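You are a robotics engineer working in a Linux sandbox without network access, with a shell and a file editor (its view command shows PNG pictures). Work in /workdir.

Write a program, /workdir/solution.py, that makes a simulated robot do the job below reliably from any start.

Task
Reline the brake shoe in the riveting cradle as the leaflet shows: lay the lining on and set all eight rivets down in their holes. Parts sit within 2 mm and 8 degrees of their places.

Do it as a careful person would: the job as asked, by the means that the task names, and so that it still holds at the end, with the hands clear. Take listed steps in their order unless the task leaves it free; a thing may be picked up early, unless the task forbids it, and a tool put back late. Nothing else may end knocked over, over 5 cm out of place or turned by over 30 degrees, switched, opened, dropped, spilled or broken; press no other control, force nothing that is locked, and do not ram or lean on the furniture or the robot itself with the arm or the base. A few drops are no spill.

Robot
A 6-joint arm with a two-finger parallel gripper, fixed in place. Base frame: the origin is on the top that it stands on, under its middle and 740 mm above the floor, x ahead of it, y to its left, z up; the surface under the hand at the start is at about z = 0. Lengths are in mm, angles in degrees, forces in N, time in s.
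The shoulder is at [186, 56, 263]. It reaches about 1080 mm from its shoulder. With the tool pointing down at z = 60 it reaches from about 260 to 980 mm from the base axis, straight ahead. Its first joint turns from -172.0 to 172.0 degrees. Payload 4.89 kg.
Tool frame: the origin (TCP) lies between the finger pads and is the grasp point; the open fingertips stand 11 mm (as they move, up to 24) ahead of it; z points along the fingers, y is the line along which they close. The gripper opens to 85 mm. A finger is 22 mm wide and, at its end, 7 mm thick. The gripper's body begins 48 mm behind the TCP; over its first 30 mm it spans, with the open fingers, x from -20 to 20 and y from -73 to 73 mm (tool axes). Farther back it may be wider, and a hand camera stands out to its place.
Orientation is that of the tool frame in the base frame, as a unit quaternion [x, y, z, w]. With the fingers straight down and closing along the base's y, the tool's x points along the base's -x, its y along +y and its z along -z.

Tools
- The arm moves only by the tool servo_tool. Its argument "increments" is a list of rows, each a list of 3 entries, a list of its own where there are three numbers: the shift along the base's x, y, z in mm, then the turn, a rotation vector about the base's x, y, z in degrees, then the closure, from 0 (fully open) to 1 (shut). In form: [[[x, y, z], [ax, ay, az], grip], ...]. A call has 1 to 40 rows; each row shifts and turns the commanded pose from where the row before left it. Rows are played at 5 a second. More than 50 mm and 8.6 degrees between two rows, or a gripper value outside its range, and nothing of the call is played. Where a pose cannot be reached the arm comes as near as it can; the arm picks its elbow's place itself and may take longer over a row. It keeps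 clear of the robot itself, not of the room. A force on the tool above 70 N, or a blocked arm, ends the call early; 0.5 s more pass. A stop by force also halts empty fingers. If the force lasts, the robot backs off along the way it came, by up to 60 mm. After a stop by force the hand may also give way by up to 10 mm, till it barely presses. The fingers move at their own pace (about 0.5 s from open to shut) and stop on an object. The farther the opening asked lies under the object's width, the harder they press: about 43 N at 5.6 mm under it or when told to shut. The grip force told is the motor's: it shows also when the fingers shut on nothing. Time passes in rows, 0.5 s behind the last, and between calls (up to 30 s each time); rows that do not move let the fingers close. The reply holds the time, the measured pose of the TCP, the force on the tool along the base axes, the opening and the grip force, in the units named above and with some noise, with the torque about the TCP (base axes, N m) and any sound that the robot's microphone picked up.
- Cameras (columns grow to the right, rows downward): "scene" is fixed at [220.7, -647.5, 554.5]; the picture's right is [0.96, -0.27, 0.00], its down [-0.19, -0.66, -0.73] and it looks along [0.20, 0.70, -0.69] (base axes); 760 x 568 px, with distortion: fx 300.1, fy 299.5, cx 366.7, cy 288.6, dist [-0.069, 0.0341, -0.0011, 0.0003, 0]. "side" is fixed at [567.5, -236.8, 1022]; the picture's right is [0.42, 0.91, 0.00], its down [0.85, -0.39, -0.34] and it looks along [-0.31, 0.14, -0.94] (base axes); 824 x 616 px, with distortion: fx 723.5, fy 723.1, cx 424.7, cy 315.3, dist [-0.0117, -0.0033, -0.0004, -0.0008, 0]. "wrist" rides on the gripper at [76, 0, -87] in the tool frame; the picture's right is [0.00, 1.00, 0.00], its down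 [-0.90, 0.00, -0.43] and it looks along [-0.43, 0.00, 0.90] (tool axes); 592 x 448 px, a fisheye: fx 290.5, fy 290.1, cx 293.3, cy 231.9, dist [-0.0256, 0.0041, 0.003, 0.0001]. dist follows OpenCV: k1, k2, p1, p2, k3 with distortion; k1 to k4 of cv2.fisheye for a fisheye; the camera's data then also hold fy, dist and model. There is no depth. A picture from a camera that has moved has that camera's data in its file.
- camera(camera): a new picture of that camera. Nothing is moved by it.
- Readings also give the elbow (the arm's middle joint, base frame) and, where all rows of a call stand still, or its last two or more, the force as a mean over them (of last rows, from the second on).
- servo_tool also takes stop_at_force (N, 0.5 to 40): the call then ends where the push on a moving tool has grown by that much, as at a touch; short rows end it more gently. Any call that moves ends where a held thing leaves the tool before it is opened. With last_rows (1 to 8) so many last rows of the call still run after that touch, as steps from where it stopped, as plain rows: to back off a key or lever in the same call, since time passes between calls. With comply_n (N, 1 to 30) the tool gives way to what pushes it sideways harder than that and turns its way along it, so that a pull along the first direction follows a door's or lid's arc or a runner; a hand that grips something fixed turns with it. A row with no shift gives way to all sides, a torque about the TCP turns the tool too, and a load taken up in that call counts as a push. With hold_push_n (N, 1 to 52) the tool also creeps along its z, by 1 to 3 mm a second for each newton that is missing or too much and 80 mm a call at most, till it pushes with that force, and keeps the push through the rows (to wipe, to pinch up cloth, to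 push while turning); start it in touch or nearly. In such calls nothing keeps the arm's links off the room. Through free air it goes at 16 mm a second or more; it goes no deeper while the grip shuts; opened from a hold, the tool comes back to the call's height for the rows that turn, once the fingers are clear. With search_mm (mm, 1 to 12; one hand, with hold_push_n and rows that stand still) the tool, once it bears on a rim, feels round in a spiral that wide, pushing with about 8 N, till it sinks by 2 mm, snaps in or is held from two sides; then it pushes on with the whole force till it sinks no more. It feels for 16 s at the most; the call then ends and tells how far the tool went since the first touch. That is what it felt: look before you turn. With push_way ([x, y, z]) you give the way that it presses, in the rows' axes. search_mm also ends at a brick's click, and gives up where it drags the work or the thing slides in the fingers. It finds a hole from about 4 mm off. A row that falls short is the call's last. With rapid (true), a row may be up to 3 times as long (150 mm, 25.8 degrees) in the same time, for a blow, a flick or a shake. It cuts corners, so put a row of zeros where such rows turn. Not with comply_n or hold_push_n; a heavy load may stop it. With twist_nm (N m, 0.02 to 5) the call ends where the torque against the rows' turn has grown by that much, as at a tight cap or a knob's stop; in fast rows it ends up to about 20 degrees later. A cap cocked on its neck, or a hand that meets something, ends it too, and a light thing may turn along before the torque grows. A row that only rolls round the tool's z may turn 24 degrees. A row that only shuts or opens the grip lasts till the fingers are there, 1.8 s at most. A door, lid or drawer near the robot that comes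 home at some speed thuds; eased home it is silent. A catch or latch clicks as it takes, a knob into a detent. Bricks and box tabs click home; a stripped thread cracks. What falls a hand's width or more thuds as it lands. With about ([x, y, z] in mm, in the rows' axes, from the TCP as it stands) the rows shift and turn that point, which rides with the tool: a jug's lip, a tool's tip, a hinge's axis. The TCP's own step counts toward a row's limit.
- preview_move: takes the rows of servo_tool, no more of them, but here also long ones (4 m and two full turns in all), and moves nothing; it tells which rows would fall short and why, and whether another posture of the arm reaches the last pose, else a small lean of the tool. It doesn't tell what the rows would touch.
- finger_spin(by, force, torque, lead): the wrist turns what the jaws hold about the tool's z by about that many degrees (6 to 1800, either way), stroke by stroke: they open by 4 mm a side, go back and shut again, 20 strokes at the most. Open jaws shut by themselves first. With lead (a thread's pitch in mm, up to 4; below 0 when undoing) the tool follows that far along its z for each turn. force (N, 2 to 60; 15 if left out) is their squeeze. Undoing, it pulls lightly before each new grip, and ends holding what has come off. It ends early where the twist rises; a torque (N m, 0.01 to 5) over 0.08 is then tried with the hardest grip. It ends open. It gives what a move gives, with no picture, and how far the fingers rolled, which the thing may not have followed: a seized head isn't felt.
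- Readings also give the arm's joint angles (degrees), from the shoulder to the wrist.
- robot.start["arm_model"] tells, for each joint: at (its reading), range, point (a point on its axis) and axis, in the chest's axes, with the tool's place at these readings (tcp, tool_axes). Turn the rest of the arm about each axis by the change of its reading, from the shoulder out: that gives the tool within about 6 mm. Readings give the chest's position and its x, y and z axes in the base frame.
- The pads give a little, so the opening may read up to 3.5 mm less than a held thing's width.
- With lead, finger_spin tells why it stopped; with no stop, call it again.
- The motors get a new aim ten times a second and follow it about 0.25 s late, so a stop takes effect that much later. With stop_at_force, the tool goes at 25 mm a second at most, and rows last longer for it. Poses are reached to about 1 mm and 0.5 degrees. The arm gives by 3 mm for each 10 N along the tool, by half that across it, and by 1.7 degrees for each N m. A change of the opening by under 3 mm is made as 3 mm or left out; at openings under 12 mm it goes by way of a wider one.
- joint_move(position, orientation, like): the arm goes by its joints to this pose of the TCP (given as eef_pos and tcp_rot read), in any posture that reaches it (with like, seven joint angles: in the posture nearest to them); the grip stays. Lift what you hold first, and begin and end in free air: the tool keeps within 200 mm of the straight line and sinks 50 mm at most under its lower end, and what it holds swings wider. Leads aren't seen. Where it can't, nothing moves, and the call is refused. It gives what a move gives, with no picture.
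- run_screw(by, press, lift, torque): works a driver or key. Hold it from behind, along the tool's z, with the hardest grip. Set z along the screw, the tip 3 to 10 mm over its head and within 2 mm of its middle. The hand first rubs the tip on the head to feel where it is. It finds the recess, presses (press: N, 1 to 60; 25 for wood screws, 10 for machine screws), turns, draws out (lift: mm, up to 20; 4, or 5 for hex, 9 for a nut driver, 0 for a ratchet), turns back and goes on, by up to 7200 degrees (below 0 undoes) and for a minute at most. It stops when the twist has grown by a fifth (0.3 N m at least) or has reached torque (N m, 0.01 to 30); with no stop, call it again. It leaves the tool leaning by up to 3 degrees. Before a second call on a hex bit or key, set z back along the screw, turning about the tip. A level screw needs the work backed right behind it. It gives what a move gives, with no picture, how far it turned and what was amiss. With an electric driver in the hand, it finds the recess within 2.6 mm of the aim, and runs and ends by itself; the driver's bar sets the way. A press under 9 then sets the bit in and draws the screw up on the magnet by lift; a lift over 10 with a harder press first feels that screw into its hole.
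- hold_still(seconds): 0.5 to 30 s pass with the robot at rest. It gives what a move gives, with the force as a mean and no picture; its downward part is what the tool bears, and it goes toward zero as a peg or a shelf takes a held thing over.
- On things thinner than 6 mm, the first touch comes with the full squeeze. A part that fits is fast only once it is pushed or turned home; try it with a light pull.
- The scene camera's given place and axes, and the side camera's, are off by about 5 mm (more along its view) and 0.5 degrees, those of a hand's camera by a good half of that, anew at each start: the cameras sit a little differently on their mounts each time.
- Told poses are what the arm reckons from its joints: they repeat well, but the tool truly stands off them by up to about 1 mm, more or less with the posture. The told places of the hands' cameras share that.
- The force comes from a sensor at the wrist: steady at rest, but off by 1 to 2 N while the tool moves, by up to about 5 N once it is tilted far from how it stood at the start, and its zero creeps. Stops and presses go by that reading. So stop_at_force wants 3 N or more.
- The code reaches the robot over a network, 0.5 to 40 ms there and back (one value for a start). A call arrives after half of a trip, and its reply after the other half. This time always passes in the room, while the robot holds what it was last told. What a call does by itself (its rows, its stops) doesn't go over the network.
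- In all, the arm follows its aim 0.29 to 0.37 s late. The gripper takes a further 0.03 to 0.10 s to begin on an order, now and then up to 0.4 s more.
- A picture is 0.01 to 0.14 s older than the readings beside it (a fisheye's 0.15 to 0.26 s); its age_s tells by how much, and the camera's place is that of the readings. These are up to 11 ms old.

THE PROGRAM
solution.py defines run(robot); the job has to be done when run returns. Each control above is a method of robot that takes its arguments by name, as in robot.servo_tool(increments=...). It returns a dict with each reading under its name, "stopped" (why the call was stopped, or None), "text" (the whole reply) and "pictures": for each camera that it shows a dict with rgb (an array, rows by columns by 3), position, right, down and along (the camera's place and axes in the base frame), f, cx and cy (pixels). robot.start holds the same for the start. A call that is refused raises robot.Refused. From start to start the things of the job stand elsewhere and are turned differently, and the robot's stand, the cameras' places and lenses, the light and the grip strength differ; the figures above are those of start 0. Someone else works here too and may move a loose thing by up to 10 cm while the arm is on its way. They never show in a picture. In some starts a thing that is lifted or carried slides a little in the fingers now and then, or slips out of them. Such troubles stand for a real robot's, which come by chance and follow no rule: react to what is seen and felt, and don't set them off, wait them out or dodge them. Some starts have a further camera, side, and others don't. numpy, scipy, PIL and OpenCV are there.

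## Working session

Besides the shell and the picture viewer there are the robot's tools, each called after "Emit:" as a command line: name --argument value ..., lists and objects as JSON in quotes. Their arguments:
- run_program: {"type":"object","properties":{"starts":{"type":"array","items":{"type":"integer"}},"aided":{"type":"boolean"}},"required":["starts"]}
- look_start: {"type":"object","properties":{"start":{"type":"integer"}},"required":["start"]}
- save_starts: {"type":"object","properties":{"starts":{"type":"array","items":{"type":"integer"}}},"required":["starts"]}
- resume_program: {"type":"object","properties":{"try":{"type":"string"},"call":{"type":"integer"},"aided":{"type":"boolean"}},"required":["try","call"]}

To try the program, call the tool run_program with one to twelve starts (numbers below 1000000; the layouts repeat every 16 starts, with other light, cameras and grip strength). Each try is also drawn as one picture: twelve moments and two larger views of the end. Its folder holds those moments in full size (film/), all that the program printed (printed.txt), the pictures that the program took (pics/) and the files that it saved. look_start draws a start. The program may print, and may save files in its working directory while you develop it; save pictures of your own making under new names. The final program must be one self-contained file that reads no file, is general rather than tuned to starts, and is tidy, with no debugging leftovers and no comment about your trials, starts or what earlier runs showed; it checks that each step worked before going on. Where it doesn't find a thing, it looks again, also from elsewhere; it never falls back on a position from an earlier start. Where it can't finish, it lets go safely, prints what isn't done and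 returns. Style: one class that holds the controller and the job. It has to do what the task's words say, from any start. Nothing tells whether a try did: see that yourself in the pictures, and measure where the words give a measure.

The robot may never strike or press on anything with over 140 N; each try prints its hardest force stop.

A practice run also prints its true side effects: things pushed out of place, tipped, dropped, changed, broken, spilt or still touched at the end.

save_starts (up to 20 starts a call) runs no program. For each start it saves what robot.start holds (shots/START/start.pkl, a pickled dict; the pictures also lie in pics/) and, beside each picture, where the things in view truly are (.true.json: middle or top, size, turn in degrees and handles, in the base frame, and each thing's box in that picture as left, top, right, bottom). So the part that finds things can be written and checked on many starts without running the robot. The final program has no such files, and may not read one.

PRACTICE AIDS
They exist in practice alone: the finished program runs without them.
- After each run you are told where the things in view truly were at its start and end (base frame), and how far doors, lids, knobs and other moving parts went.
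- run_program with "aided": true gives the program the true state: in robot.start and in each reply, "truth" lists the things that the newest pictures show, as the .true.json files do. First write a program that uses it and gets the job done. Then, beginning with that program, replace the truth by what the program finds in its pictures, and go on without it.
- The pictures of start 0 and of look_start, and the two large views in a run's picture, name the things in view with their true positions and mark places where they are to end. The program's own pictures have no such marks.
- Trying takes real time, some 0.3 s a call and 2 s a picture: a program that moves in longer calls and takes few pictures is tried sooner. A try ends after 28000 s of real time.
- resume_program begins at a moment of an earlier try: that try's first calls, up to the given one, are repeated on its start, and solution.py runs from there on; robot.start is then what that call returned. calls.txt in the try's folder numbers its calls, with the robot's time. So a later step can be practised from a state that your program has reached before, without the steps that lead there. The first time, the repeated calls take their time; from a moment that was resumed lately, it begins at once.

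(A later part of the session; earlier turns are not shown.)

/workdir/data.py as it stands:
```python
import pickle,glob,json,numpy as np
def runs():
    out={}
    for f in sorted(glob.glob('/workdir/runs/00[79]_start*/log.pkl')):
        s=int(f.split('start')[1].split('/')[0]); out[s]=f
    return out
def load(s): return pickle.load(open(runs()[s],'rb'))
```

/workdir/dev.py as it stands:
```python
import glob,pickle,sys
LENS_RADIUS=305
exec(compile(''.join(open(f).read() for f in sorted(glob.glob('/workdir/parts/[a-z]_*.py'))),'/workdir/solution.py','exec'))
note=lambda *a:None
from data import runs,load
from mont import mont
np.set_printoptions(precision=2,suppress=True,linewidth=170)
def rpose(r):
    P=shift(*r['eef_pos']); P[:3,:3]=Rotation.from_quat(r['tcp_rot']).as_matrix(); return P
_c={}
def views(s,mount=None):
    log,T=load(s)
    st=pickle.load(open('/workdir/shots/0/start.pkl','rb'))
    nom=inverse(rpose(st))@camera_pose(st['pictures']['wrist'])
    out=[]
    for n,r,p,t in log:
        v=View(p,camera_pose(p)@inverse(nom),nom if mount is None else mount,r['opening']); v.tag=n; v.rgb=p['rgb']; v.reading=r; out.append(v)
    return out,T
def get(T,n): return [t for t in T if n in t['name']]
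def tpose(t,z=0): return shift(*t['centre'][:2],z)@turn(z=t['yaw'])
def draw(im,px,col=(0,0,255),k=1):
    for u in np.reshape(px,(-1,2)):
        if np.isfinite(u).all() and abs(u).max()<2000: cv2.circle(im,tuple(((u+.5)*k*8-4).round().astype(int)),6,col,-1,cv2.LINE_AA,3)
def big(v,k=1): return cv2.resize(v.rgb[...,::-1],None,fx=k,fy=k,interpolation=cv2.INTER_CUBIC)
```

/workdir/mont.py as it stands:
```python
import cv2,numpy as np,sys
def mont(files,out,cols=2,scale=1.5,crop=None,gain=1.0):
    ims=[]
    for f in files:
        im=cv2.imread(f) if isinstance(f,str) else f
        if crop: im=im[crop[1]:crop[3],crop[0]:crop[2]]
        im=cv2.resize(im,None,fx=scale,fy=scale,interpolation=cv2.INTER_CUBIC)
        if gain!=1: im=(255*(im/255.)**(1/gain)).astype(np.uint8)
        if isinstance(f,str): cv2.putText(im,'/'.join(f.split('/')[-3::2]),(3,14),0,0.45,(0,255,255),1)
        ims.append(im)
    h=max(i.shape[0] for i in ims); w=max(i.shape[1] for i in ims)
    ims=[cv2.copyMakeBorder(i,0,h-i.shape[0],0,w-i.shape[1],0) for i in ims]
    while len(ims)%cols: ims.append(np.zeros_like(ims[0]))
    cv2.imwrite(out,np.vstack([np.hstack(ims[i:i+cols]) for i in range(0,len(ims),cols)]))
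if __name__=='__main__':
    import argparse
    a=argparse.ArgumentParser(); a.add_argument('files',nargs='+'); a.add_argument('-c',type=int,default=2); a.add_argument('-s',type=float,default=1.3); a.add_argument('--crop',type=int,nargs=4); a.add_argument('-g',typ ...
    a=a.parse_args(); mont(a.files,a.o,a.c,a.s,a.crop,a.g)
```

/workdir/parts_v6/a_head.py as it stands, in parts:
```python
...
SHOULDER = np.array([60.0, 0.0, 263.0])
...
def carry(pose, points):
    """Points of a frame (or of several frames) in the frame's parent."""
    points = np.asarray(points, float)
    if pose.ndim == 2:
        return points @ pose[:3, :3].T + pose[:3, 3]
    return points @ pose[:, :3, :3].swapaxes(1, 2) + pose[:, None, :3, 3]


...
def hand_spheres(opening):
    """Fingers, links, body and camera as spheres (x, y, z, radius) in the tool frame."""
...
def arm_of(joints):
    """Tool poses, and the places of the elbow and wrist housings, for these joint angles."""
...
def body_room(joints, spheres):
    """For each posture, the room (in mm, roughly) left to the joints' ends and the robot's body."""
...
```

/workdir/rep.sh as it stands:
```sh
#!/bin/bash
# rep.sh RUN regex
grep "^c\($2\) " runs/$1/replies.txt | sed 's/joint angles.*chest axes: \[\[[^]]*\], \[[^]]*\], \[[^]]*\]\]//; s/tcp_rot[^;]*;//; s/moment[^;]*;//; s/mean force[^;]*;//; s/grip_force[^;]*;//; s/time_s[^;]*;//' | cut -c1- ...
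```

Emit:
run_program --starts '[0,3,5,6,7,8,9,11,13,14]' --aided true

```text
start 0: the program ran to its end; ended at 645 s after 432 calls; force stops 0; side effects: none; picture: runs/026_start0/film.png
truly, at the start (base frame, mm): new brake lining middle [286.0, 213.0, 32.0], turned -98.0 degrees; brass rivet middle [225.0, -30.0, 10.0], turned -107.0 degrees; brass rivet middle [396.0, -188.0, 10.0], turned 53.0 degrees; brass rivet middle [281.0, -229.0, 22.0], turned -98.0 degrees; brass rivet middle [348.0, -305.0, 22.0], turned -90.0 degrees; brass rivet middle [167.0, -301.0, 10.0], turned -59.0 degrees; brass rivet middle [348.0, -351.0, 22.0], turned -90.0 degrees; brass rivet middle [252.0, -377.0, 22.0], turned -80.0 degrees; brass rivet middle [427.0, -420.0, 22.0], turned 135.0 degrees; rivet board middle [343.0, -328.0, 10.0], turned -90.0 degrees
truly, at the end (base frame, mm): new brake lining middle [310.0, -74.0, 89.0], turned -90.0 degrees; brass rivet middle [326.0, -49.0, 92.0], turned -44.0 degrees; brass rivet middle [326.0, -149.0, 77.0], turned 31.0 degrees; brass rivet middle [294.0, -49.0, 92.0], turned -67.0 degrees; brass rivet middle [294.0, -100.0, 92.0], turned -99.0 degrees; brass rivet middle [294.0, -149.0, 77.0], turned 53.0 degrees; brass rivet middle [326.0, -100.0, 92.0], turned -76.0 degrees; brass rivet middle [294.0, -1.0, 76.0], turned 127.0 degrees; brass rivet middle [326.0, -1.0, 76.0], turned 160.0 degrees; riveting cradle middle [310.0, -75.0, 49.0], turned -90.0 degrees; relining leaflet middle [571.0, -56.0, 133.0], turned -92.0 degrees; rivet board middle [344.0, -329.0, 10.0], turned -90.0 degrees; lining board middle [306.0, 210.0, 6.0], turned -98.0 degrees

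start 3: the program ran to its end; ended at 119 s after 85 calls; force stops 0; side effects: none; picture: runs/026_start3/film.png
truly, at the start (base frame, mm): new brake lining middle [293.0, 307.0, 32.0], turned -98.0 degrees; brass rivet middle [256.0, -127.0, 6.0], turned 170.0 degrees; brass rivet middle [392.0, 155.0, 10.0], turned -168.0 degrees; brass rivet middle [224.0, -53.0, 10.0], turned 32.0 degrees; brass rivet middle [332.0, -217.0, 22.0], turned -90.0 degrees; brass rivet middle [168.0, -317.0, 10.0], turned 104.0 degrees; brass rivet middle [332.0, -263.0, 22.0], turned -90.0 degrees; brass rivet middle [252.0, -345.0, 10.0], turned -135.0 degrees; brass rivet middle [409.0, -174.0, 22.0], turned 101.0 degrees; relining leaflet middle [552.0, 62.0, 133.0], turned -89.0 degrees; riveting cradle middle [310.0, 25.0, 49.0], turned -90.0 degrees; rivet board middle [327.0, -240.0, 10.0], turned -90.0 degrees
truly, at the end (base frame, mm): new brake lining middle [292.0, 306.0, 32.0], turned 82.0 degrees; brass rivet middle [256.0, -127.0, 6.0], turned 170.0 degrees; brass rivet middle [392.0, 155.0, 10.0], turned -168.0 degrees; brass rivet middle [224.0, -53.0, 10.0], turned 32.0 degrees; brass rivet middle [332.0, -217.0, 22.0], turned -90.0 degrees; brass rivet middle [168.0, -317.0, 10.0], turned 104.0 degrees; brass rivet middle [332.0, -263.0, 22.0], turned -90.0 degrees; brass rivet middle [252.0, -345.0, 10.0], turned -135.0 degrees; brass rivet middle [409.0, -174.0, 22.0], turned 101.0 degrees; lining board middle [312.0, 304.0, 6.0], turned -98.0 degrees; riveting cradle middle [310.0, 25.0, 49.0], turned -90.0 degrees; beige shorts middle [178.0, 629.0, 36.0], its own corners (two of the hem, then the upper outer ends) [[128.0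, 641.0, 1.0], [133.0, 524.0, 1.0], [244.0, 511.0, 4.0], [266.0, 660.0, 2.0]], the middle of its top edge [198.0, 554.0, 1.0], 17% lying open; relining leaflet middle [552.0, 62.0, 133.0], turned -89.0 degrees
Stopped: the arm fell short of its aim.
Not done: the lining is not on the shoe.
Not done: 8 of the eight rivets are not set.

start 5: the program ran to its end; ended at 511 s after 331 calls; force stops 0; side effects: none; picture: runs/026_start5/film.png
truly, at the start (base frame, mm): new brake lining middle [294.0, 209.0, 32.0], turned -91.0 degrees; brass rivet middle [212.0, -205.0, 10.0], turned -178.0 degrees; brass rivet middle [403.0, -9.0, 10.0], turned 104.0 degrees; brass rivet middle [238.0, -446.0, 6.0], turned 68.0 degrees; brass rivet middle [320.0, -312.0, 22.0], turned -90.0 degrees; brass rivet middle [286.0, -293.0, 22.0], turned 132.0 degrees; brass rivet middle [320.0, -358.0, 22.0], turned -90.0 degrees; brass rivet middle [179.0, -419.0, 10.0], turned 23.0 degrees; brass rivet middle [347.0, -442.0, 10.0], turned 125.0 degrees; rivet board middle [315.0, -335.0, 10.0], turned -90.0 degrees
truly, at the end (base frame, mm): new brake lining middle [310.0, -75.0, 89.0], turned -90.0 degrees; brass rivet middle [294.0, -101.0, 92.0], turned -132.0 degrees; brass rivet middle [326.0, -49.0, 92.0], turned 93.0 degrees; brass rivet middle [326.0, -149.0, 76.0], turned 26.0 degrees; brass rivet middle [294.0, -1.0, 77.0], turned 11.0 degrees; brass rivet middle [326.0, -100.0, 92.0], turned -101.0 degrees; brass rivet middle [294.0, -149.0, 77.0], turned 10.0 degrees; brass rivet middle [325.0, -1.0, 76.0], turned -149.0 degrees; brass rivet middle [294.0, -49.0, 92.0], turned 169.0 degrees; riveting cradle middle [310.0, -75.0, 49.0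], turned -90.0 degrees; rivet board middle [315.0, -334.0, 10.0], turned -90.0 degrees; relining leaflet middle [575.0, -107.0, 133.0], turned -91.0 degrees; lining board middle [314.0, 209.0, 6.0], turned -91.0 degrees

start 6: the program ran to its end; ended at 1049 s after 827 calls; force stops 0; side effects: none; picture: runs/026_start6/film.png
truly, at the start (base frame, mm): new brake lining middle [299.0, 197.0, 32.0], turned -90.0 degrees; brass rivet middle [224.0, -109.0, 10.0], turned 146.0 degrees; brass rivet middle [406.0, -443.0, 10.0], turned -170.0 degrees; brass rivet middle [210.0, -212.0, 10.0], turned 100.0 degrees; brass rivet middle [320.0, -312.0, 22.0], turned -90.0 degrees; brass rivet middle [304.0, -230.0, 10.0], turned -151.0 degrees; brass rivet middle [320.0, -358.0, 22.0], turned -90.0 degrees; brass rivet middle [303.0, -430.0, 22.0], turned -108.0 degrees; brass rivet middle [404.0, -158.0, 10.0], turned 147.0 degrees; relining leaflet middle [570.0, -42.0, 133.0], turned -93.0 degrees; lining board middle [319.0, 197.0, 6.0], turned -90.0 degrees; riveting cradle middle [310.0, -75.0, 49.0], turned -90.0 degrees
truly, at the end (base frame, mm): new brake lining middle [311.0, -75.0, 89.0], turned -90.0 degrees; brass rivet middle [326.0, -1.0, 76.0], turned -29.0 degrees; brass rivet middle [295.0, -149.0, 76.0], turned -170.0 degrees; brass rivet middle [295.0, -1.0, 76.0], turned 149.0 degrees; brass rivet middle [295.0, -100.0, 92.0], turned -146.0 degrees; brass rivet middle [326.0, -49.0, 92.0], turned -146.0 degrees; brass rivet middle [326.0, -149.0, 76.0], turned 78.0 degrees; brass rivet middle [326.0, -100.0, 92.0], turned -101.0 degrees; brass rivet middle [295.0, -49.0, 92.0], turned 126.0 degrees; riveting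 cradle middle [310.0, -75.0, 49.0], turned -90.0 degrees; rivet board middle [316.0, -334.0, 10.0], turned -90.0 degrees; relining leaflet middle [570.0, -42.0, 133.0], turned -93.0 degrees; lining board middle [319.0, 197.0, 6.0], turned -90.0 degrees

start 7: the program ran to its end; ended at 510 s after 328 calls; force stops 0; side effects: none; picture: runs/026_start7/film.png
truly, at the start (base frame, mm): new brake lining middle [295.0, 285.0, 32.0], turned -90.0 degrees; brass rivet middle [272.0, -127.0, 10.0], turned 100.0 degrees; brass rivet middle [400.0, -289.0, 22.0], turned 125.0 degrees; brass rivet middle [225.0, -319.0, 22.0], turned 106.0 degrees; brass rivet middle [320.0, -212.0, 22.0], turned -90.0 degrees; brass rivet middle [192.0, -290.0, 10.0], turned 15.0 degrees; brass rivet middle [320.0, -258.0, 22.0], turned -90.0 degrees; brass rivet middle [217.0, -216.0, 22.0], turned -145.0 degrees; brass rivet middle [394.0, -18.0, 10.0], turned 151.0 degrees; relining leaflet middle [557.0, 12.0, 133.0], turned -84.0 degrees; riveting cradle middle [310.0, 25.0, 49.0], turned -90.0 degrees; lining board middle [315.0, 285.0, 6.0], turned -90.0 degrees
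truly, at the end (base frame, mm): new brake lining middle [310.0, 25.0, 89.0], turned 90.0 degrees; brass rivet middle [325.0, -49.0, 76.0], turned -170.0 degrees; brass rivet middle [326.0, 99.0, 76.0], turned 78.0 degrees; brass rivet middle [295.0, 51.0, 92.0], turned 100.0 degrees; brass rivet middle [294.0, -1.0, 92.0], turned -33.0 degrees; brass rivet middle [295.0, -49.0, 76.0], turned 8.0 degrees; brass rivet middle [294.0, 99.0, 76.0], turned -51.0 degrees; brass rivet middle [326.0, -1.0, 92.0], turned -150.0 degrees; brass rivet middle [326.0, 51.0, 92.0], turned 148.0 degrees; riveting cradle middle [310.0, 25.0, 49.0], turned -90.0 degrees; relining leaflet middle [557.0, 12.0, 133.0], turned -84.0 degrees; rivet board middle [315.0, -235.0, 10.0], turned -90.0 degrees; lining board middle [315.0, 285.0, 6.0], turned -90.0 degrees

start 8: the program ran to its end; ended at 471 s after 312 calls; force stops 0; side effects: none; picture: runs/026_start8/film.png
truly, at the start (base frame, mm): new brake lining middle [300.0, 189.0, 32.0], turned -95.0 degrees; brass rivet middle [202.0, -404.0, 6.0], turned -90.0 degrees; brass rivet middle [341.0, -240.0, 22.0], turned 78.0 degrees; brass rivet middle [239.0, -457.0, 10.0], turned -71.0 degrees; brass rivet middle [320.0, -312.0, 22.0], turned -90.0 degrees; brass rivet middle [192.0, -454.0, 10.0], turned -143.0 degrees; brass rivet middle [320.0, -358.0, 22.0], turned -90.0 degrees; brass rivet middle [299.0, -466.0, 10.0], turned 95.0 degrees; brass rivet middle [391.0, -229.0, 10.0], turned 128.0 degrees; rivet board middle [315.0, -335.0, 10.0], turned -90.0 degrees; riveting cradle middle [310.0, -75.0, 49.0], turned -90.0 degrees
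truly, at the end (base frame, mm): new brake lining middle [311.0, -75.0, 89.0], turned -90.0 degrees; brass rivet middle [294.0, -149.0, 76.0], turned -10.0 degrees; brass rivet middle [326.0, -49.0, 92.0], turned 79.0 degrees; brass rivet middle [326.0, -100.0, 92.0], turned -39.0 degrees; brass rivet middle [295.0, -1.0, 76.0], turned -170.0 degrees; brass rivet middle [326.0, -1.0, 76.0], turned -112.0 degrees; brass rivet middle [326.0, -149.0, 76.0], turned -53.0 degrees; brass rivet middle [294.0, -49.0, 92.0], turned 98.0 degrees; brass rivet middle [294.0, -100.0, 92.0], turned 111.0 degrees; riveting cradle middle [310.0, -75.0, 49.0], turned -90.0 degrees; relining leaflet middle [563.0, -41.0, 133.0], turned -93.0 degrees; rivet board middle [315.0, -335.0, 10.0], turned -90.0 degrees; lining board middle [320.0, 187.0, 6.0], turned -95.0 degrees

start 9: the program ran to its end; ended at 730 s after 465 calls; force stops 1, the hardest at 70 N; side effects: none; picture: runs/026_start9/film.png
truly, at the start (base frame, mm): new brake lining middle [291.0, 202.0, 32.0], turned -90.0 degrees; brass rivet middle [205.0, -390.0, 6.0], turned 109.0 degrees; brass rivet middle [379.0, -256.0, 22.0], turned 47.0 degrees; brass rivet middle [296.0, -412.0, 22.0], turned 161.0 degrees; brass rivet middle [314.0, -319.0, 22.0], turned -81.0 degrees; brass rivet middle [215.0, -199.0, 10.0], turned 29.0 degrees; brass rivet middle [321.0, -364.0, 22.0], turned -81.0 degrees; brass rivet middle [211.0, -89.0, 10.0], turned -59.0 degrees; brass rivet middle [402.0, -333.0, 22.0], turned -132.0 degrees; rivet board middle [312.0, -342.0, 10.0], turned -81.0 degrees
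truly, at the end (base frame, mm): new brake lining middle [311.0, -74.0, 89.0], turned -90.0 degrees; brass rivet middle [326.0, -1.0, 76.0], turned 79.0 degrees; brass rivet middle [295.0, -100.0, 92.0], turned 32.0 degrees; brass rivet middle [295.0, -49.0, 92.0], turned 56.0 degrees; brass rivet middle [326.0, -100.0, 92.0], turned -93.0 degrees; brass rivet middle [295.0, -149.0, 77.0], turned 31.0 degrees; brass rivet middle [295.0, -1.0, 76.0], turned -53.0 degrees; brass rivet middle [326.0, -49.0, 92.0], turned -11.0 degrees; brass rivet middle [326.0, -149.0, 77.0], turned 102.0 degrees; riveting cradle middle [310.0, -75.0, 49.0], turned -90.0 degrees; relining leaflet middle [556.0, -38.0, 133.0], turned -93.0 degrees; rivet board middle [313.0, -343.0, 10.0], turned -81.0 degrees; lining board middle [311.0, 202.0, 6.0], turned -90.0 degrees

start 11: the program ran to its end; ended at 1900 s after 1130 calls; force stops 0; side effects: none; picture: runs/026_start11/film.png
truly, at the start (base frame, mm): new brake lining middle [53.0, 356.0, 32.0], turned -45.0 degrees; brass rivet middle [195.0, 109.0, 10.0], turned 122.0 degrees; brass rivet middle [576.0, -66.0, 10.0], turned 143.0 degrees; brass rivet middle [532.0, -102.0, 22.0], turned -16.0 degrees; brass rivet middle [474.0, 14.0, 22.0], turned -41.0 degrees; brass rivet middle [433.0, -72.0, 22.0], turned -133.0 degrees; brass rivet middle [508.0, -16.0, 22.0], turned -41.0 degrees; brass rivet middle [460.0, -124.0, 10.0], turned -52.0 degrees; brass rivet middle [505.0, 111.0, 22.0], turned -52.0 degrees; rivet board middle [488.0, -4.0, 10.0], turned -41.0 degrees
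truly, at the end (base frame, mm): new brake lining middle [273.0, 167.0, 89.0], turned -45.0 degrees; brass rivet middle [194.0, 103.0, 6.0], turned -6.0 degrees; brass rivet middle [302.0, 160.0, 92.0], turned -53.0 degrees; brass rivet middle [314.0, 103.0, 77.0], turned -57.0 degrees; brass rivet middle [243.0, 174.0, 92.0], turned 34.0 degrees; brass rivet middle [231.0, 230.0, 76.0], turned 98.0 degrees; brass rivet middle [209.0, 208.0, 76.0], turned 123.0 degrees; brass rivet middle [279.0, 138.0, 92.0], turned -66.0 degrees; brass rivet middle [266.0, 196.0, 92.0], turned -11.0 degrees; riveting cradle middle [272.0, 166.0, 49.0], turned -45.0 degrees; relining leaflet middle [435.0, 384.0, 133.0], turned -45.0 degrees; rivet board middle [488.0, -4.0, 10.0], turned -41.0 degrees; lining board middle [67.0, 370.0, 6.0], turned -45.0 degrees
Stopped: the arm finds no free way.
Not done: 1 of the eight rivets are not set.

start 13: the program ran to its end; ended at 798 s after 451 calls; force stops 0; side effects: none; picture: runs/026_start13/film.png
truly, at the start (base frame, mm): new brake lining middle [289.0, 286.0, 32.0], turned -88.0 degrees; brass rivet middle [233.0, -239.0, 22.0], turned -115.0 degrees; brass rivet middle [399.0, -71.0, 10.0], turned 22.0 degrees; brass rivet middle [189.0, -294.0, 10.0], turned -157.0 degrees; brass rivet middle [320.0, -212.0, 22.0], turned -90.0 degrees; brass rivet middle [225.0, -106.0, 10.0], turned 37.0 degrees; brass rivet middle [320.0, -258.0, 22.0], turned -90.0 degrees; brass rivet middle [213.0, -33.0, 10.0], turned -143.0 degrees; brass rivet middle [357.0, -378.0, 10.0], turned 98.0 degrees; rivet board middle [315.0, -235.0, 10.0], turned -90.0 degrees; relining leaflet middle [575.0, 20.0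, 133.0], turned -91.0 degrees
truly, at the end (base frame, mm): new brake lining middle [309.0, 25.0, 89.0], turned 90.0 degrees; brass rivet middle [294.0, 99.0, 76.0], turned -159.0 degrees; brass rivet middle [325.0, -49.0, 76.0], turned -168.0 degrees; brass rivet middle [325.0, 99.0, 76.0], turned -127.0 degrees; brass rivet middle [294.0, -49.0, 76.0], turned -149.0 degrees; brass rivet middle [294.0, -1.0, 92.0], turned 53.0 degrees; brass rivet middle [325.0, 0.0, 92.0], turned 79.0 degrees; brass rivet middle [325.0, 51.0, 92.0], turned -160.0 degrees; brass rivet middle [294.0, 51.0, 92.0], turned 146.0 degrees; riveting cradle middle [310.0, 25.0, 49.0], turned -90.0 degrees; rivet board middle [315.0, -235.0, 10.0], turned -90.0 degrees; relining leaflet middle [575.0, 20.0, 133.0], turned -91.0 degrees; lining board middle [309.0, 287.0, 6.0], turned -88.0 degrees

start 14: the program ran to its end; ended at 433 s after 302 calls; force stops 0; side effects: none; picture: runs/026_start14/film.png
truly, at the start (base frame, mm): new brake lining middle [305.0, 297.0, 32.0], turned -93.0 degrees; brass rivet middle [227.0, -44.0, 10.0], turned -122.0 degrees; brass rivet middle [399.0, -30.0, 10.0], turned -152.0 degrees; brass rivet middle [266.0, -126.0, 10.0], turned 65.0 degrees; brass rivet middle [331.0, -224.0, 22.0], turned -99.0 degrees; brass rivet middle [213.0, -327.0, 22.0], turned -169.0 degrees; brass rivet middle [324.0, -270.0, 22.0], turned -99.0 degrees; brass rivet middle [254.0, -217.0, 22.0], turned 172.0 degrees; brass rivet middle [360.0, -274.0, 22.0], turned -25.0 degrees; relining leaflet middle [569.0, 38.0, 133.0], turned -93.0 degrees; lining board middle [325.0, 296.0, 6.0], turned -93.0 degrees; riveting cradle middle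 [310.0, 25.0, 49.0], turned -90.0 degrees
truly, at the end (base frame, mm): new brake lining middle [310.0, 24.0, 89.0], turned -90.0 degrees; brass rivet middle [294.0, -1.0, 92.0], turned -34.0 degrees; brass rivet middle [295.0, 50.0, 92.0], turned -145.0 degrees; brass rivet middle [326.0, 50.0, 92.0], turned 63.0 degrees; brass rivet middle [326.0, 99.0, 77.0], turned 102.0 degrees; brass rivet middle [294.0, 99.0, 77.0], turned 100.0 degrees; brass rivet middle [294.0, -49.0, 76.0], turned -115.0 degrees; brass rivet middle [326.0, -1.0, 92.0], turned -141.0 degrees; brass rivet middle [326.0, -49.0, 76.0], turned -28.0 degrees; riveting cradle middle [310.0, 25.0, 49.0], turned -90.0 degrees; relining leaflet middle [569.0, 38.0, 133.0], turned -93.0 degrees; rivet board middle [323.0, -248.0, 10.0], turned -99.0 degrees; lining board middle [325.0, 296.0, 6.0], turned -93.0 degrees
```

```bash
cd /workdir && cut -c1-170 runs/026_start3/notes.txt | sed -n 8,40p; ./rep.sh 026_start3 "3[0-9]" 330
```

```text
17s c16 #4 cradle fit 0.74 [308.4 24.6 97.2] -89.84
21s c18 #4 take (0 0 180) 2.84
21s c19 #5 lining 0.88 [292.1 305.6 51.4]
32s c27 #6 lining 0.90 [307.5 24.7 144.6]
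32s c27 #6 in hand [0.3 0.1 -0.6] [0.1 0.5 0.2]
36s c29 #6 TROUBLE the arm fell short of its aim
40s c34 #7 lining 0.91 [308.1 24.9 142.8]
40s c34 #7 in hand [0.2 -0.0 -0.0] [-0.2 -1.6 -0.1]
44s c36 #7 TROUBLE the arm fell short of its aim
53s c41 #8 lining 0.90 [307.0 25.6 143.6]
53s c41 #8 in hand [0.0 -0.1 0.2] [0.1 0.0 0.0]
57s c43 #8 TROUBLE the arm fell short of its aim
61s c48 #9 lining 0.90 [307.5 23.8 143.7]
61s c48 #9 in hand [-0.0 -0.0 0.0] [0.1 0.1 0.1]
65s c50 #9 TROUBLE the arm fell short of its aim
74s c55 #10 lining 0.91 [307.8 24.0 144.8]
74s c55 #10 in hand [0.0 0.1 -0.2] [-0.3 -0.0 -0.1]
78s c57 #10 TROUBLE the arm fell short of its aim
82s c62 #11 lining 0.88 [307.4 25.3 143.6]
82s c62 #11 in hand [-0.0 0.0 0.0] [0.1 -0.0 0.0]
86s c64 #11 TROUBLE the arm fell short of its aim
95s c69 #12 lining 0.91 [308.1 26.0 142.8]
95s c69 #12 in hand [0.0 -0.1 0.2] [0.1 0.0 0.0]
99s c71 #12 TROUBLE the arm fell short of its aim
103s c76 #13 lining 0.90 [307.9 24.4 144.0]
103s c76 #13 in hand [0.0 0.0 -0.0] [0.0 -0.0 -0.0]
107s c78 #13 TROUBLE the arm fell short of its aim
112s c81 #13 aside [292.1 305.0 61.9] 0.92 1.00
119s c85 #13 cpu 5.98
c30 servo_tool 5 [0.0 -0.3 30.0] {} |  eef_pos: [308.3, 24.9, 153.2] ;  force: [-0.4, -0.3, -2.7] ;  opening: 55.9 ;  
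c31 preview_move 4 [-0.5 0.7 -0.1] {} | every row is in reach
c32 servo_tool 3 [-0.5 0.2 -0.1] {} |  eef_pos: [308.4, 24.9, 153.2] ;  force: [-0.5, -0.4, -2.7] ;   opening: 55.9 ;  
c33 servo_tool 2 [-0.0 0.5 0.0] {} |  eef_pos: [308.3, 24.9, 153.2] ;  force: [-0.4, -0.4, -2.4] ;  opening: 55.9 ;  
c34 camera 0  {'camera': 'wrist'} | taken
c35 servo_tool 4 [-0.0 0.5 -16.0] {} |  eef_pos: [308.3, 26.0, 137.6] ;  force: [-0.1, -0.2, -2.4] ;  opening: 55.9 ;  
c36 servo_tool 10 [0.3 -0.6 -20.6] {'stop_at_force': 6} |  eef_pos: [308.5, 25.4, 126.3] ;  force: [-0.2, -0.5, -1.8] ;  opening: 55.9 ;  
c37 servo_tool 5 [-0.0 0.6 30.0] {} |  eef_pos: [307.6, 26.8, 156.9] ;  force: [0.6, -0.5, -2.3] ;  opening: 55.9 ;  
c38 preview_move 28 [-0.2 -2.1 -1.8] {} | every row is in reach
c39 servo_tool 27 [-0.2 -0.7 -1.8] {} |  eef_pos: [307.9, 26.1, 154.3] ;  force: [0.5, 0.0, -2.2] ;   opening: 55.9 ;  
```

```bash
cd /workdir && python3 summ.py 26 1100
```

```text
start0  L:0.4 off[0.2 0.1 0.0 -0.2 -0.4 -0.1] f <c71#16 a part slipped out of the fingers> s0d16:0.2 s1d15:0.1 <c122#26 a part slipped out of the fingers> s2d16:0.8 <c157#33 a part slipped out of the fingers> s3d16:0.7 s4d14:0.3 again#43:seated <c208#44 a part slipped out of the fingers> <c228#48 a part slipped out of the fingers> s5d14:0.4 <c260#56 the fingers met something on the way to a > <c275#60 the fingers met something on the way to a > [#65 held 0.18 [0.4 0.2 0.3][-4.6 -0.7 0.1]] ASIDE <c299#65 a rivet had to be put down again> [#70 held 0.68 [1.7 -0.1 1.5][5.2 -2.3 1.6]] <c318#70 the arm finds no free way> <c319#70 the arm finds no free way> ASIDE <c329#72 a rivet had to be put down again> s6d15:5.4,0.1 ASIDE <c369#80 a rivet had to be put down again> <c388#85 the arm finds no free way> <c389#85 the arm finds no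 free way> ASIDE <c396#86 a rivet had to be put down again> s7d15:0.1 again#94:seated | 645s cpu103
start3  L: <c29#6 the arm fell short of its aim> L: <c36#7 the arm fell short of its aim> L: <c43#8 the arm fell short of its aim> L: <c50#9 the arm fell short of its aim> L: <c57#10 the arm fell short of its aim> L: <c64#11 the arm fell short of its aim> L: <c71#12 the arm fell short of its aim> L: <c78#13 the arm fell short of its aim> ASIDE | 119s cpu6
start5  L:0.5 off[-0.2 0.5 0.1 -0.2 0.1 0.1] f s0d16:4.5,5.3,8.1,9.3,7.7,1.3 s1d16:0.1 s2d16:0.4 <c126#25 a part slipped out of the fingers> <c146#29 a part slipped out of the fingers> <c155#32 a rivet lies where the fingers cannot take> f s3d14:5.5,0.8 again#39:seated f s4d16:-0.0 <c214#43 a part slipped out of the fingers> <c234#47 a part slipped out of the fingers> f s5d16:7.4,-0.8 <c274#55 a part slipped out of the fingers> s6d15:-0.2 s7d15:-0.1 again#68:seated | 511s cpu51
start6  L:-0.1 off[-0.7 1.9 -0.0 -0.0 0.0 0.1] f <c71#16 a part slipped out of the fingers> s0d16:1.3 s1d16:0.1 <c121#26 a part slipped out of the fingers> <c141#30 a part slipped out of the fingers> s2d16:0.4 s3d16:0.6 ASIDE <c197#42 a rivet had to be put down again> s4d15:6.9,6.5,9.0,7.6,0.8 <c228#47 the arm fell short of its aim>rrrrrrrrrrrrrr <c242#47 the arm finds no free way>rrrrrrrrrrrrrr <c256#47 the arm finds no free way>rr f <c259#47 the arm fell short of its aim>rrrrr f <c265#47 the arm fell short of its aim>rrrrr f <c271#47 the arm fell short of its aim>rrrrr f <c277#47 the arm fell short of its aim>rrrrrrr f <c285#47 the arm fell short of its aim>rrrrrrr f <c293#47 the arm fell short of its aim>rrrrrrr f <c301#47 the arm fell short of its aim>rrrrrrrr f <c310#47 the arm fell short of its aim>rrrrrrrr f <c319#47 the arm fell short of its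 aim>rrrrrrrr f <c328#47 the arm fell short of its aim> f <c371#58 a part slipped out of the fingers> [#64 held 0.64 [2.2 0.1 1.1][-0.0 -9.0 -0.2]] <c396#65 the rivet is not made out in the hand> s5d15:11.5,10.7,10.0,9.4,0.5 again#69:other PRESS7
start7  L: <c29#6 the arm fell short of its aim> L: <c36#7 the arm fell short of its aim> L:4.4,2.0 off[-0.5 1.1 -0.4 -0.2 -0.1 -0.0] f s0d16:0.1 s1d16:-0.0 <c116#24 a part slipped out of the fingers> s2d16:0.1 s3d16:-0.2 s4d16:7.8,7.8,7.4,7.9,-0.3 <c189#37 a part slipped out of the fingers> f s5d13:1.2 s6d16:0.6 f <c246#48 a part slipped out of the fingers> f <c298#62 a part slipped out of the fingers> s7d15:-0.4 | 510s cpu52
start8  L:-0.1 off[-0.1 1.1 0.3 -0.5 0.0 -0.2] f s0d16:0.2 <c86#19 a part slipped out of the fingers> s1d16:-0.3 s2d16:-0.1 <c136#29 a part slipped out of the fingers> <c156#33 a part slipped out of the fingers> s3d16:-0.1 f s4d14:-0.0 s5d16:0.5 <c236#50 a part slipped out of the fingers> s6d15:-0.5 ASIDE <c275#58 a rivet had to be put down again> [#63 held 0.50 [1.6 0.1 1.0][4.7 -0.2 1.1]] s7d17:-0.2 again#66:seated | 471s cpu49
start9  L:0.2 off[0.3 1.0 0.2 -0.2 -0.2 -0.2] f s0d16:6.8,7.8,4.4,4.2,7.3,8.5,3.8,5.8,6.5 <c89#17 a rivet does not go into its hole> s0d13:0.4 s1d15:0.4 <c136#27 a part slipped out of the fingers> s2d16:-0.0 <c171#34 a part slipped out of the fingers> s3d16:0.4 <c206#41 a part slipped out of the fingers> f <c229#45 a part slipped out of the fingers> f s4d16:0.3 f s5d14:4.8,5.1,5.7,5.2,4.5,5.9,-0.2 f [#60 held 0.14 [0.4 -0.0 0.3][-0.3 -1.6 -0.1]] ASIDE <c313#60 a rivet had to be put down again> s6d15:-0.1 f <c376#77 stopped in row 4: the force on the tool pa> f ASIDE <c405#83 a rivet had to be put down again> f f s7d15:5.5,6.7,5.1,5.3,5.6,3.3,5.6,5.1,5.5 <c447#88 a rivet does not go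 into its hole> s7d14:0.1 | 730s cpu75
start11  f L:4.9,-0.4 off[-2.0 1.3 0.0 -0.3 0.1 0.1] f f <c74#16 a part slipped out of the fingers>r <c91#20 the part is not between the fingers> s0d16:0.2 [#28 held 0.60 [2.3 0.1 1.7][-0.0 1.6 -0.0]] s1d17:-0.1 <c145#31 a part slipped out of the fingers> <c165#35 a part slipped out of the fingers> [#40 held 0.25 [-2.9 0.0 -2.2][-4.7 -0.5 -0.3]] ASIDE <c188#40 a rivet had to be put down again> s2d16:0.9 <c223#47 a part slipped out of the fingers> f f <c239#51 a rivet is not as it was seen> ASIDE <c262#56 a rivet had to be put down again> f <c284#60 a part slipped out of the fingers> f s3d15: <c306#65 the arm fell short of its aim> f s3d14:-1.1 [#69 held 0.60 [-2.7 -0.0 -2.1][-10.3 -0.9 1.6]] ASIDE <c334#70 a rivet had to be put down again> f s4d15:-0.0 <c360#76 the arm finds no free way> ASIDE <c377#79 a rivet had to be put down again> ASIDE <c403#85 a rivet had to be put down again> [#90 held 0.13 [-1.6 0.0 -1.0][0.1 -2.0 0.0]] ASIDE <c426#90 a rivet had to be put down again> s5d15:3.5,3.8,2.9,6.1,5.7,5.4,4.1,4.6,3.2 again#97:other PRESS10.4 PRESS9.2 PRESS6.5 again#99:other <c483#99 a rivet
start13  L: <c29#6 the arm fell short of its aim> L:6.2,5.0,5.0 <c39#7 the lining does not go down between its gu> L: <c45#8 the arm fell short of its aim> L: <c52#9 the arm fell short of its aim> L:7.7,3.3,3.3 <c62#10 the lining does not go down between its gu> L:6.8,5.2,5.2 <c72#11 the lining does not go down between its gu> L: <c78#12 the arm fell short of its aim> L:8.2,-0.1 off[-1.1 1.0 0.4 -0.1 0.1 -0.3] f s0d16:-0.4 s1d15:-0.4 <c158#29 a part slipped out of the fingers> <c178#33 a part slipped out of the fingers> f f s2d16:0.3 <c217#40 a part slipped out of the fingers> s3d16:-0.3 s4d15:0.2 <c268#50 a part slipped out of the fingers> <c277#53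 a rivet lies where the fingers cannot take> s5d16:0.8 <c304#60 a rivet is not as it was seen> [#65 held 0.34 [-0.3 0.1 0.0][-0.0 -20.0 -0.0]] ASIDE <c330#66 a rivet had to be put down again> ASIDE <c356#72 a rivet had to be put down again> [#77 held 0.16 [-0.7 -0.0 -0.3][-0.1 -6.5 -0.0]] ASIDE <c379#77 a rivet had to be put down again> s6d15:-0.0 ASIDE <c417#85 a rivet had to be put down again> s7d15:0.5 | 798s cpu123
start14  L:-0.4 off[-0.2 0.7 0.1 -0.4 -0.1 0.1] f <c71#16 a part slipped out of the fingers> s0d16:1.1 <c106#23 a part slipped out of the fingers> s1d16:-1.1 s2d15:0.1 s3d16:0.2 <c171#36 a part slipped out of the fingers> <c191#40 a part slipped out of the fingers> f s4d15:-0.2 s5d16: <c228#48 a part slipped out of the fingers> f [#53 held 0.63 [2.1 0.0 1.7][5.1 0.3 0.8]] s5d13:-0.2 s6d16:0.5 s7d16:0.3 again#62:other PRESS0.4 | 433s cpu43
```

```bash
cd /workdir && grep -E "^c(2[5-9]) " runs/026_start3/replies.txt | cut -c1-900; echo; grep -E "^c(22[7-9]|23[0-1]|25[7-9]) " runs/026_start6/replies.txt | cut -c1-800; grep -E " c(22[0-9]|23[0-3]) " runs/026_start6/notes.txt | cut -c1-200
```

```text
c25 servo_tool 5 [15.4 -51.4 58.0] {} | time_s: 30.0 ; eef_pos: [308.0, 255.0, 155.2] ; tcp_rot: [0.708, -0.706, 0.001, 0.0] ; force: [0.5, -0.3, -2.3] ; mean force: [-0.15, -0.97, -2.24] ; moment: [0.05, 0.07, 0.0] ; opening: 55.9 ; grip_force: 27.4 ; joint angles: [23.7, -4.7, 0.0, 142.3, 137.7, 90.1, -66.5] ; elbow: [24.9, -7.8, 687.0] ; joints allow a turn about the tool's z of: [240.0, -100.0] ; chest position: [-0.1, 0.1, 263.0] ; chest axes: [[1.0, 0.0, 0.0], [0.0, 1.0, 0.0], [0.0, 0.0, 1.0]]
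c26 servo_tool 8 [0.6 -230.0 0.0] {} | time_s: 32.2 ; eef_pos: [308.1, 24.5, 155.0] ; tcp_rot: [0.708, -0.706, 0.001, 0.001] ; force: [0.3, -0.2, -2.2] ; moment: [0.04, 0.06, -0.01] ; opening: 55.9 ; grip_force: 27.4 ; joint angles: [-26.8, -27.8, 0.0, 155.9, 128.1, 90.0, -117.0] ; elbow: [-114.1, 96.2, 639.0] ; joints allow a turn about the tool's z of: [290.0, -50.0] ; chest position: [-0.1, 0.1, 263.0] ; chest axes: [[1.0, -0.0001, 0.0], [0.0001, 1.0, 0.0], [0.0, 0.0, 1.0]]
c27 camera 0  {'camera': 'wrist'} | taken
c28 servo_tool 4 [0.1 0.2 -16.6] {} | time_s: 33.8 ; eef_pos: [308.7, 24.3, 138.9] ; tcp_rot: [0.708, -0.706, -0.003, -0.003] ; force: [0.5, -0.2, -1.4] ; moment: [0.03, 0.09, 0.0] ; opening: 55.9 ; grip_force: 28.1 ; joint angles: [-27.3, -24.2, 0.0, 157.6, 133.1, 89.6, -117.5] ; elbow: [-92.0, 86.1, 651.2] ; joints allow a turn about the tool's z of: [290.0, -50.0] ; chest position: [-0.1, 0.1, 263.0] ; chest axes: [[1.0, 0.0, 0.0], [0.0, 1.0, 0.0], [0.0, 0.0, 1.0]]
c29 servo_tool 10 [-0.2 0.5 -21.9] {'stop_at_force': 6} | time_s: 36.4 ; eef_pos: [309.0, 24.4, 124.6] ; tcp_rot: [0.709, -0.705, -0.004, -0.003] ; force: [0.0, -3.6, 0.6] ; moment: [0.1, 0.06, 0.08] ; opening: 55.9 ; grip_force: 28.0 ; joint angles: [-27.4, -20.3, 0.0, 159.0, 138.3, 89.5, -117.7] ; elbow: [-67.8, 74.0, 662.0] ; joints allow a turn about the tool's z of: [290.0, -50.0] ; chest position: [-0.1, 0.1, 263.0] ; chest axes: [[1.0, 0.0, 0.0], [0.0, 1.0, 0.0], [0.0, 0.0, 1.0]]

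c227 servo_tool 4 [0.0 0.0 0.0] {} | time_s: 315.9 ; eef_pos: [293.1, -1.3, 113.8] ; tcp_rot: [0.651, 0.629, 0.328, -0.269] ; force: [-0.9, 0.6, 3.0] ; mean force: [-1.17, 0.51, 3.0] ; moment: [-0.37, -0.07, -0.14] ; opening: 22.4 ; grip_force: 0.1 ; joint angles: [-69.7, 40.6, 0.0, 133.6, -52.7, -69.6, -166.7] ; elbow: [163.1, -257.1, 586.3] ; joints allow a turn about the tool's z of: [310.0, 0.0] ; chest position: [-0.1, -0.1, 263.0] ; chest axes: [[1.0, 0.0, 0.0], [0.0, 1.0, 0.0], [0.0, 0.0, 1.0]]
c228 servo_tool 6 [-0.0 14.6 28.5] {} | time_s: 317.4 ; eef_pos: [293.6, 9.3, 133.7] ; tcp_rot: [0.651, 0.63, 0.328, -0.269] ; force: [-0.9, 0.6, 2.4] ; moment: [-0.33, -0.1, -0.15] ; opening: 22.4 ; grip_force: 0.0 ; joint angles: [-68.7, 36.6, 0.0, 135.2, -54.8, -69.0, -166.0] ; elbow: [159.1, -234.0, 604.0] ; out of reach, approached as far as the arm can: row 4 (row 4: the arm would meet the robot's body; short by 3.0 mm and 0.0 degrees) ; joints allow a turn about the tool's z of: [290.0, 0.0] ; chest position: [-0.1, -0.1, 263.0] ; chest axes: [[1.0, 0.0, 0.0], [0.0, 1.0, 0.0], [0.0, 0.0, 1.0]]
c229 preview_move 19 [110.6 -452.0 -93.1] {} | would fall short: row 1, 2, 3, 4 (row 1: the arm would meet the robot's body; short by 16.0 mm and 6.0 degrees; another posture of the arm reaches the last pose)
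c230 preview_move 19 [110.6 -452.0 -93.1] {} | would fall short: row 1, 2, 3, 4 (row 1: the arm would meet the robot's body; short by 16.0 mm and 6.0 degrees; another posture of the arm reaches the last pose)
c231 preview_move 19 [110.6 -452.0 -93.1] {} | would fall short: row 1, 2, 3, 4 (row 1: the arm would meet the robot's body; short by 16.0 mm and 6.0 degrees; another posture of the arm reaches the last pose)
c257 preview_move 19 [20.2 -226.3 -104.5] {} | would fall short: row 1, 2 (row 1: the arm would meet the robot's body; short by 16.0 mm and 6.0 degrees; another posture of the arm reaches the last pose)
c258 preview_move 16 [21.0 -231.2 -103.4] {} | would fall short: row 1, 2, 3, 4 (row 1: the arm would meet the robot's body; short by 16.0 mm and 6.0 degrees; another posture of the arm reaches the last pose)
c259 servo_tool 40 [142.4 -133.6 153.8] {} | time_s: 335.3 ; eef_pos: [293.0, 8.2, 133.7] ; tcp_rot: [0.65, 0.631, 0.33, -0.265] ; force: [-0.8, 0.9, 2.1] ; moment: [-0.32, -0.09, -0.16] ; opening: 25.6 ; grip_force: 0.0 ; joint angles: [-69.2, 36.5, 0.0, 135.4, -54.6, -69.0, -166.6] ; elbow: [157.1, -234.0, 604.0] ; out of reach, approached as far as the arm can: row 1 (row 1: the arm would meet the robot's body; short by 16.0 mm and 6.0 degrees) ; joints allow a turn about the tool's z of: [290.0, 0.0] ; chest position: [-0.1, -0.1, 263.0] ; chest axes: [[1.0, 0.0, 0.0], [0.0, 1.0, 0.0], [0.0, 0.0, 1.0]]
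306s c220 #47 stopped: stopped in row 5: the force on the tool changed by as much as was aske | open 15.60 at (293.40 0.70 119.20)
306s c220 #47 push 1 left 6.51
309s c222 #47 stopped: stopped in row 4: the force on the tool changed by as much as was aske | open 15.60 at (294.30 4.00 120.30)
309s c222 #47 push 2 left 9.00
312s c224 #47 stopped: stopped in row 5: the force on the tool changed by as much as was aske | open 15.60 at (293.70 2.20 119.70)
312s c224 #47 push 3 left 7.64
314s c226 #47 push 4 left 0.80
317s c228 #47 TROUBLE the arm fell short of its aim
317s c229 #47 way refused False [-66.0 47.7 74.9 -57.4 -90.0 -116.0] 10.07
317s c230 #47 way refused False [-66.0 47.7 74.9 -57.4 -90.0 -156.0] 10.07
317s c231 #47 way refused False [-66.0 47.7 74.9 -57.4 -90.0 -136.0] 10.07
317s c232 #47 way refused False [-66.0 47.7 74.9 -57.4 -90.0 -86.0] 10.40
317s c233 #47 way refused False [-66.0 47.7 74.9 -57.4 -90.0 -66.0] 10.73
```

```bash
cd /workdir && cat > t12.py <<'E'
from dev import *
import re,glob
J=np.array([[-68.7,36.6,135.2,-54.8,-69,-166.]])
def parts(J,op):
    S=hand_spheres(op); poses,elbows,wr,axis=arm_of(J); P=carry(poses,S[:,:3])[0]
    off=P-SHOULDER; al=off@axis[0]; rad=np.linalg.norm(off-al[:,None]*axis[0],axis=1)
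    housing=np.hypot(np.maximum(al-205,0),np.maximum(rad-62,0))-27; bulk=np.where(S[:,3]>20,S[:,3]-12,S[:,3])
    col=np.hypot(off[:,0],off[:,1])-88
    knee=elbows[0,0]; end=wr[0,0]
    def seg(a,b):
        t=np.clip((P-a)@(b-a)/((b-a)@(b-a)),0,1); d=np.linalg.norm(P-a-t[:,None]*(b-a),axis=1)-S[:,3]; return d.min().round(),S[d.argmin(),:3].round().tolist()
    return dict(room=body_room(J,S).round(),hous=((housing-bulk).min().round(),S[(housing-bulk).argmin(),:3].round().tolist()),col=(col-bulk).min().round(),upper=seg(SHOULDER+138*axis[0],knee+138*axis[0]),fore=seg(knee+7*axis[0],end+7*axis[0]))
print(parts(J,22))
seen=set()
for f in sorted(glob.glob('runs/02[1-6]_*/replies.txt')):
    for l in open(f):
        if 'servo_tool' in l and 'out of reach' in l:
            j=[float(x) for x in re.search(r'joint angles: \[(.*?)\]',l)[1].split(',')]; del j[2]
            key=(f,tuple(np.round(np.array(j)/4)))
            if key in seen: continue
            seen.add(key)
            print(f[5:-12],l.split()[0],np.round(j).astype(int).tolist(),re.search(r'\(row \d+: (.*?);',l)[1][:40],parts(np.array([j]),float(re.search(r'opening: ([\d.]+)',l)[1])))
E
python3 t12.py | sed 's/np.float64//g; s/array//g' | cut -c1-260
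```

```text
{'room': ([-15.]), 'hous': ((-15.0), [83.0, 0.0, -100.0]), 'col': (75.0), 'upper': ((69.0), [83.0, 0.0, -100.0]), 'fore': ((84.0), [0.0, 0.0, -242.0])}
024_start14 c54 [-26, -19, 159, 140, 91, 64] the arm would meet the robot's body {'room': ([-5.]), 'hous': ((73.0), [83.0, 0.0, -100.0]), 'col': (94.0), 'upper': ((163.0), [83.0, 0.0, -100.0]), 'fore': ((107.0), [0.0, 0.0, -242.0])}
024_start3 c54 [-26, -19, 159, 140, 90, 64] the arm would meet the robot's body {'room': ([-6.]), 'hous': ((70.0), [83.0, 0.0, -100.0]), 'col': (94.0), 'upper': ((161.0), [83.0, 0.0, -100.0]), 'fore': ((107.0), [0.0, 0.0, -242.0])}
025_start1 c30 [-38, -20, 159, 139, 90, -128] the arm would meet the robot's body {'room': ([-5.]), 'hous': ((76.0), [-10.0, 50.0, -85.0]), 'col': (94.0), 'upper': ((167.0), [-46.0, 12.0, -112.0]), 'fore': ((107.0), [0.0, 0.0, -242.0])}
025_start4 c37 [-27, -20, 159, 139, 90, -117] the arm would meet the robot's body {'room': ([-5.]), 'hous': ((72.0), [-10.0, 58.0, -68.0]), 'col': (94.0), 'upper': ((162.0), [-10.0, 58.0, -68.0]), 'fore': ((107.0), [0.0, 0.0, -242.0])}
025_start4 c47 [-28, -20, 159, 139, 89, 62] the arm would meet the robot's body {'room': ([-7.]), 'hous': ((65.0), [83.0, 0.0, -100.0]), 'col': (93.0), 'upper': ((157.0), [83.0, 0.0, -100.0]), 'fore': ((107.0), [0.0, 0.0, -242.0])}
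026_start11 c306 [56, 52, 120, -46, -162, 129] the arm would meet the robot's body {'room': ([15.]), 'hous': ((145.0), [10.0, 58.0, -68.0]), 'col': (127.0), 'upper': ((189.0), [0.0, 0.0, -242.0]), 'fore': ((54.0), [0.0, 0.0, -125.0])}
026_start11 c966 [34, 3, 122, 27, 0, 112] the arm can't take that pose from this p {'room': ([135.]), 'hous': ((212.0), [-46.0, 12.0, -112.0]), 'col': (224.0), 'upper': ((268.0), [0.0, 0.0, -242.0]), 'fore': ((107.0), [0.0, 0.0, -242.0])}
026_start13 c37 [-28, -20, 159, 138, 90, -118] the arm would meet the robot's body {'room': ([-5.]), 'hous': ((71.0), [-10.0, 58.0, -68.0]), 'col': (94.0), 'upper': ((161.0), [-10.0, 58.0, -68.0]), 'fore': ((107.0), [0.0, 0.0, -242.0])}
026_start13 c60 [-25, -19, 159, 141, 92, -115] the arm would meet the robot's body {'room': ([-5.]), 'hous': ((75.0), [-10.0, 58.0, -68.0]), 'col': (94.0), 'upper': ((166.0), [-10.0, 50.0, -85.0]), 'fore': ((107.0), [0.0, 0.0, -242.0])}
026_start13 c70 [-23, -19, 159, 141, 93, -114] the arm would meet the robot's body {'room': ([-5.]), 'hous': ((76.0), [-10.0, 58.0, -68.0]), 'col': (94.0), 'upper': ((167.0), [-10.0, 50.0, -85.0]), 'fore': ((107.0), [0.0, 0.0, -242.0])}
026_start13 c86 [-35, -20, 159, 134, 83, 55] the arm would meet the robot's body {'room': ([-5.]), 'hous': ((48.0), [83.0, 0.0, -100.0]), 'col': (94.0), 'upper': ((144.0), [83.0, 0.0, -100.0]), 'fore': ((107.0), [0.0, 0.0, -242.0])}
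026_start6 c228 [-69, 37, 135, -55, -69, -166] the arm would meet the robot's body {'room': ([-15.]), 'hous': ((-15.0), [83.0, 0.0, -100.0]), 'col': (75.0), 'upper': ((69.0), [83.0, 0.0, -100.0]), 'fore': ((84.0), [0.0, 0.0, -242.0])}
026_start7 c44 [-26, -19, 159, 140, 90, 64] the arm would meet the robot's body {'room': ([-5.]), 'hous': ((72.0), [83.0, 0.0, -100.0]), 'col': (95.0), 'upper': ((162.0), [83.0, 0.0, -100.0]), 'fore': ((107.0), [0.0, 0.0, -242.0])}
```

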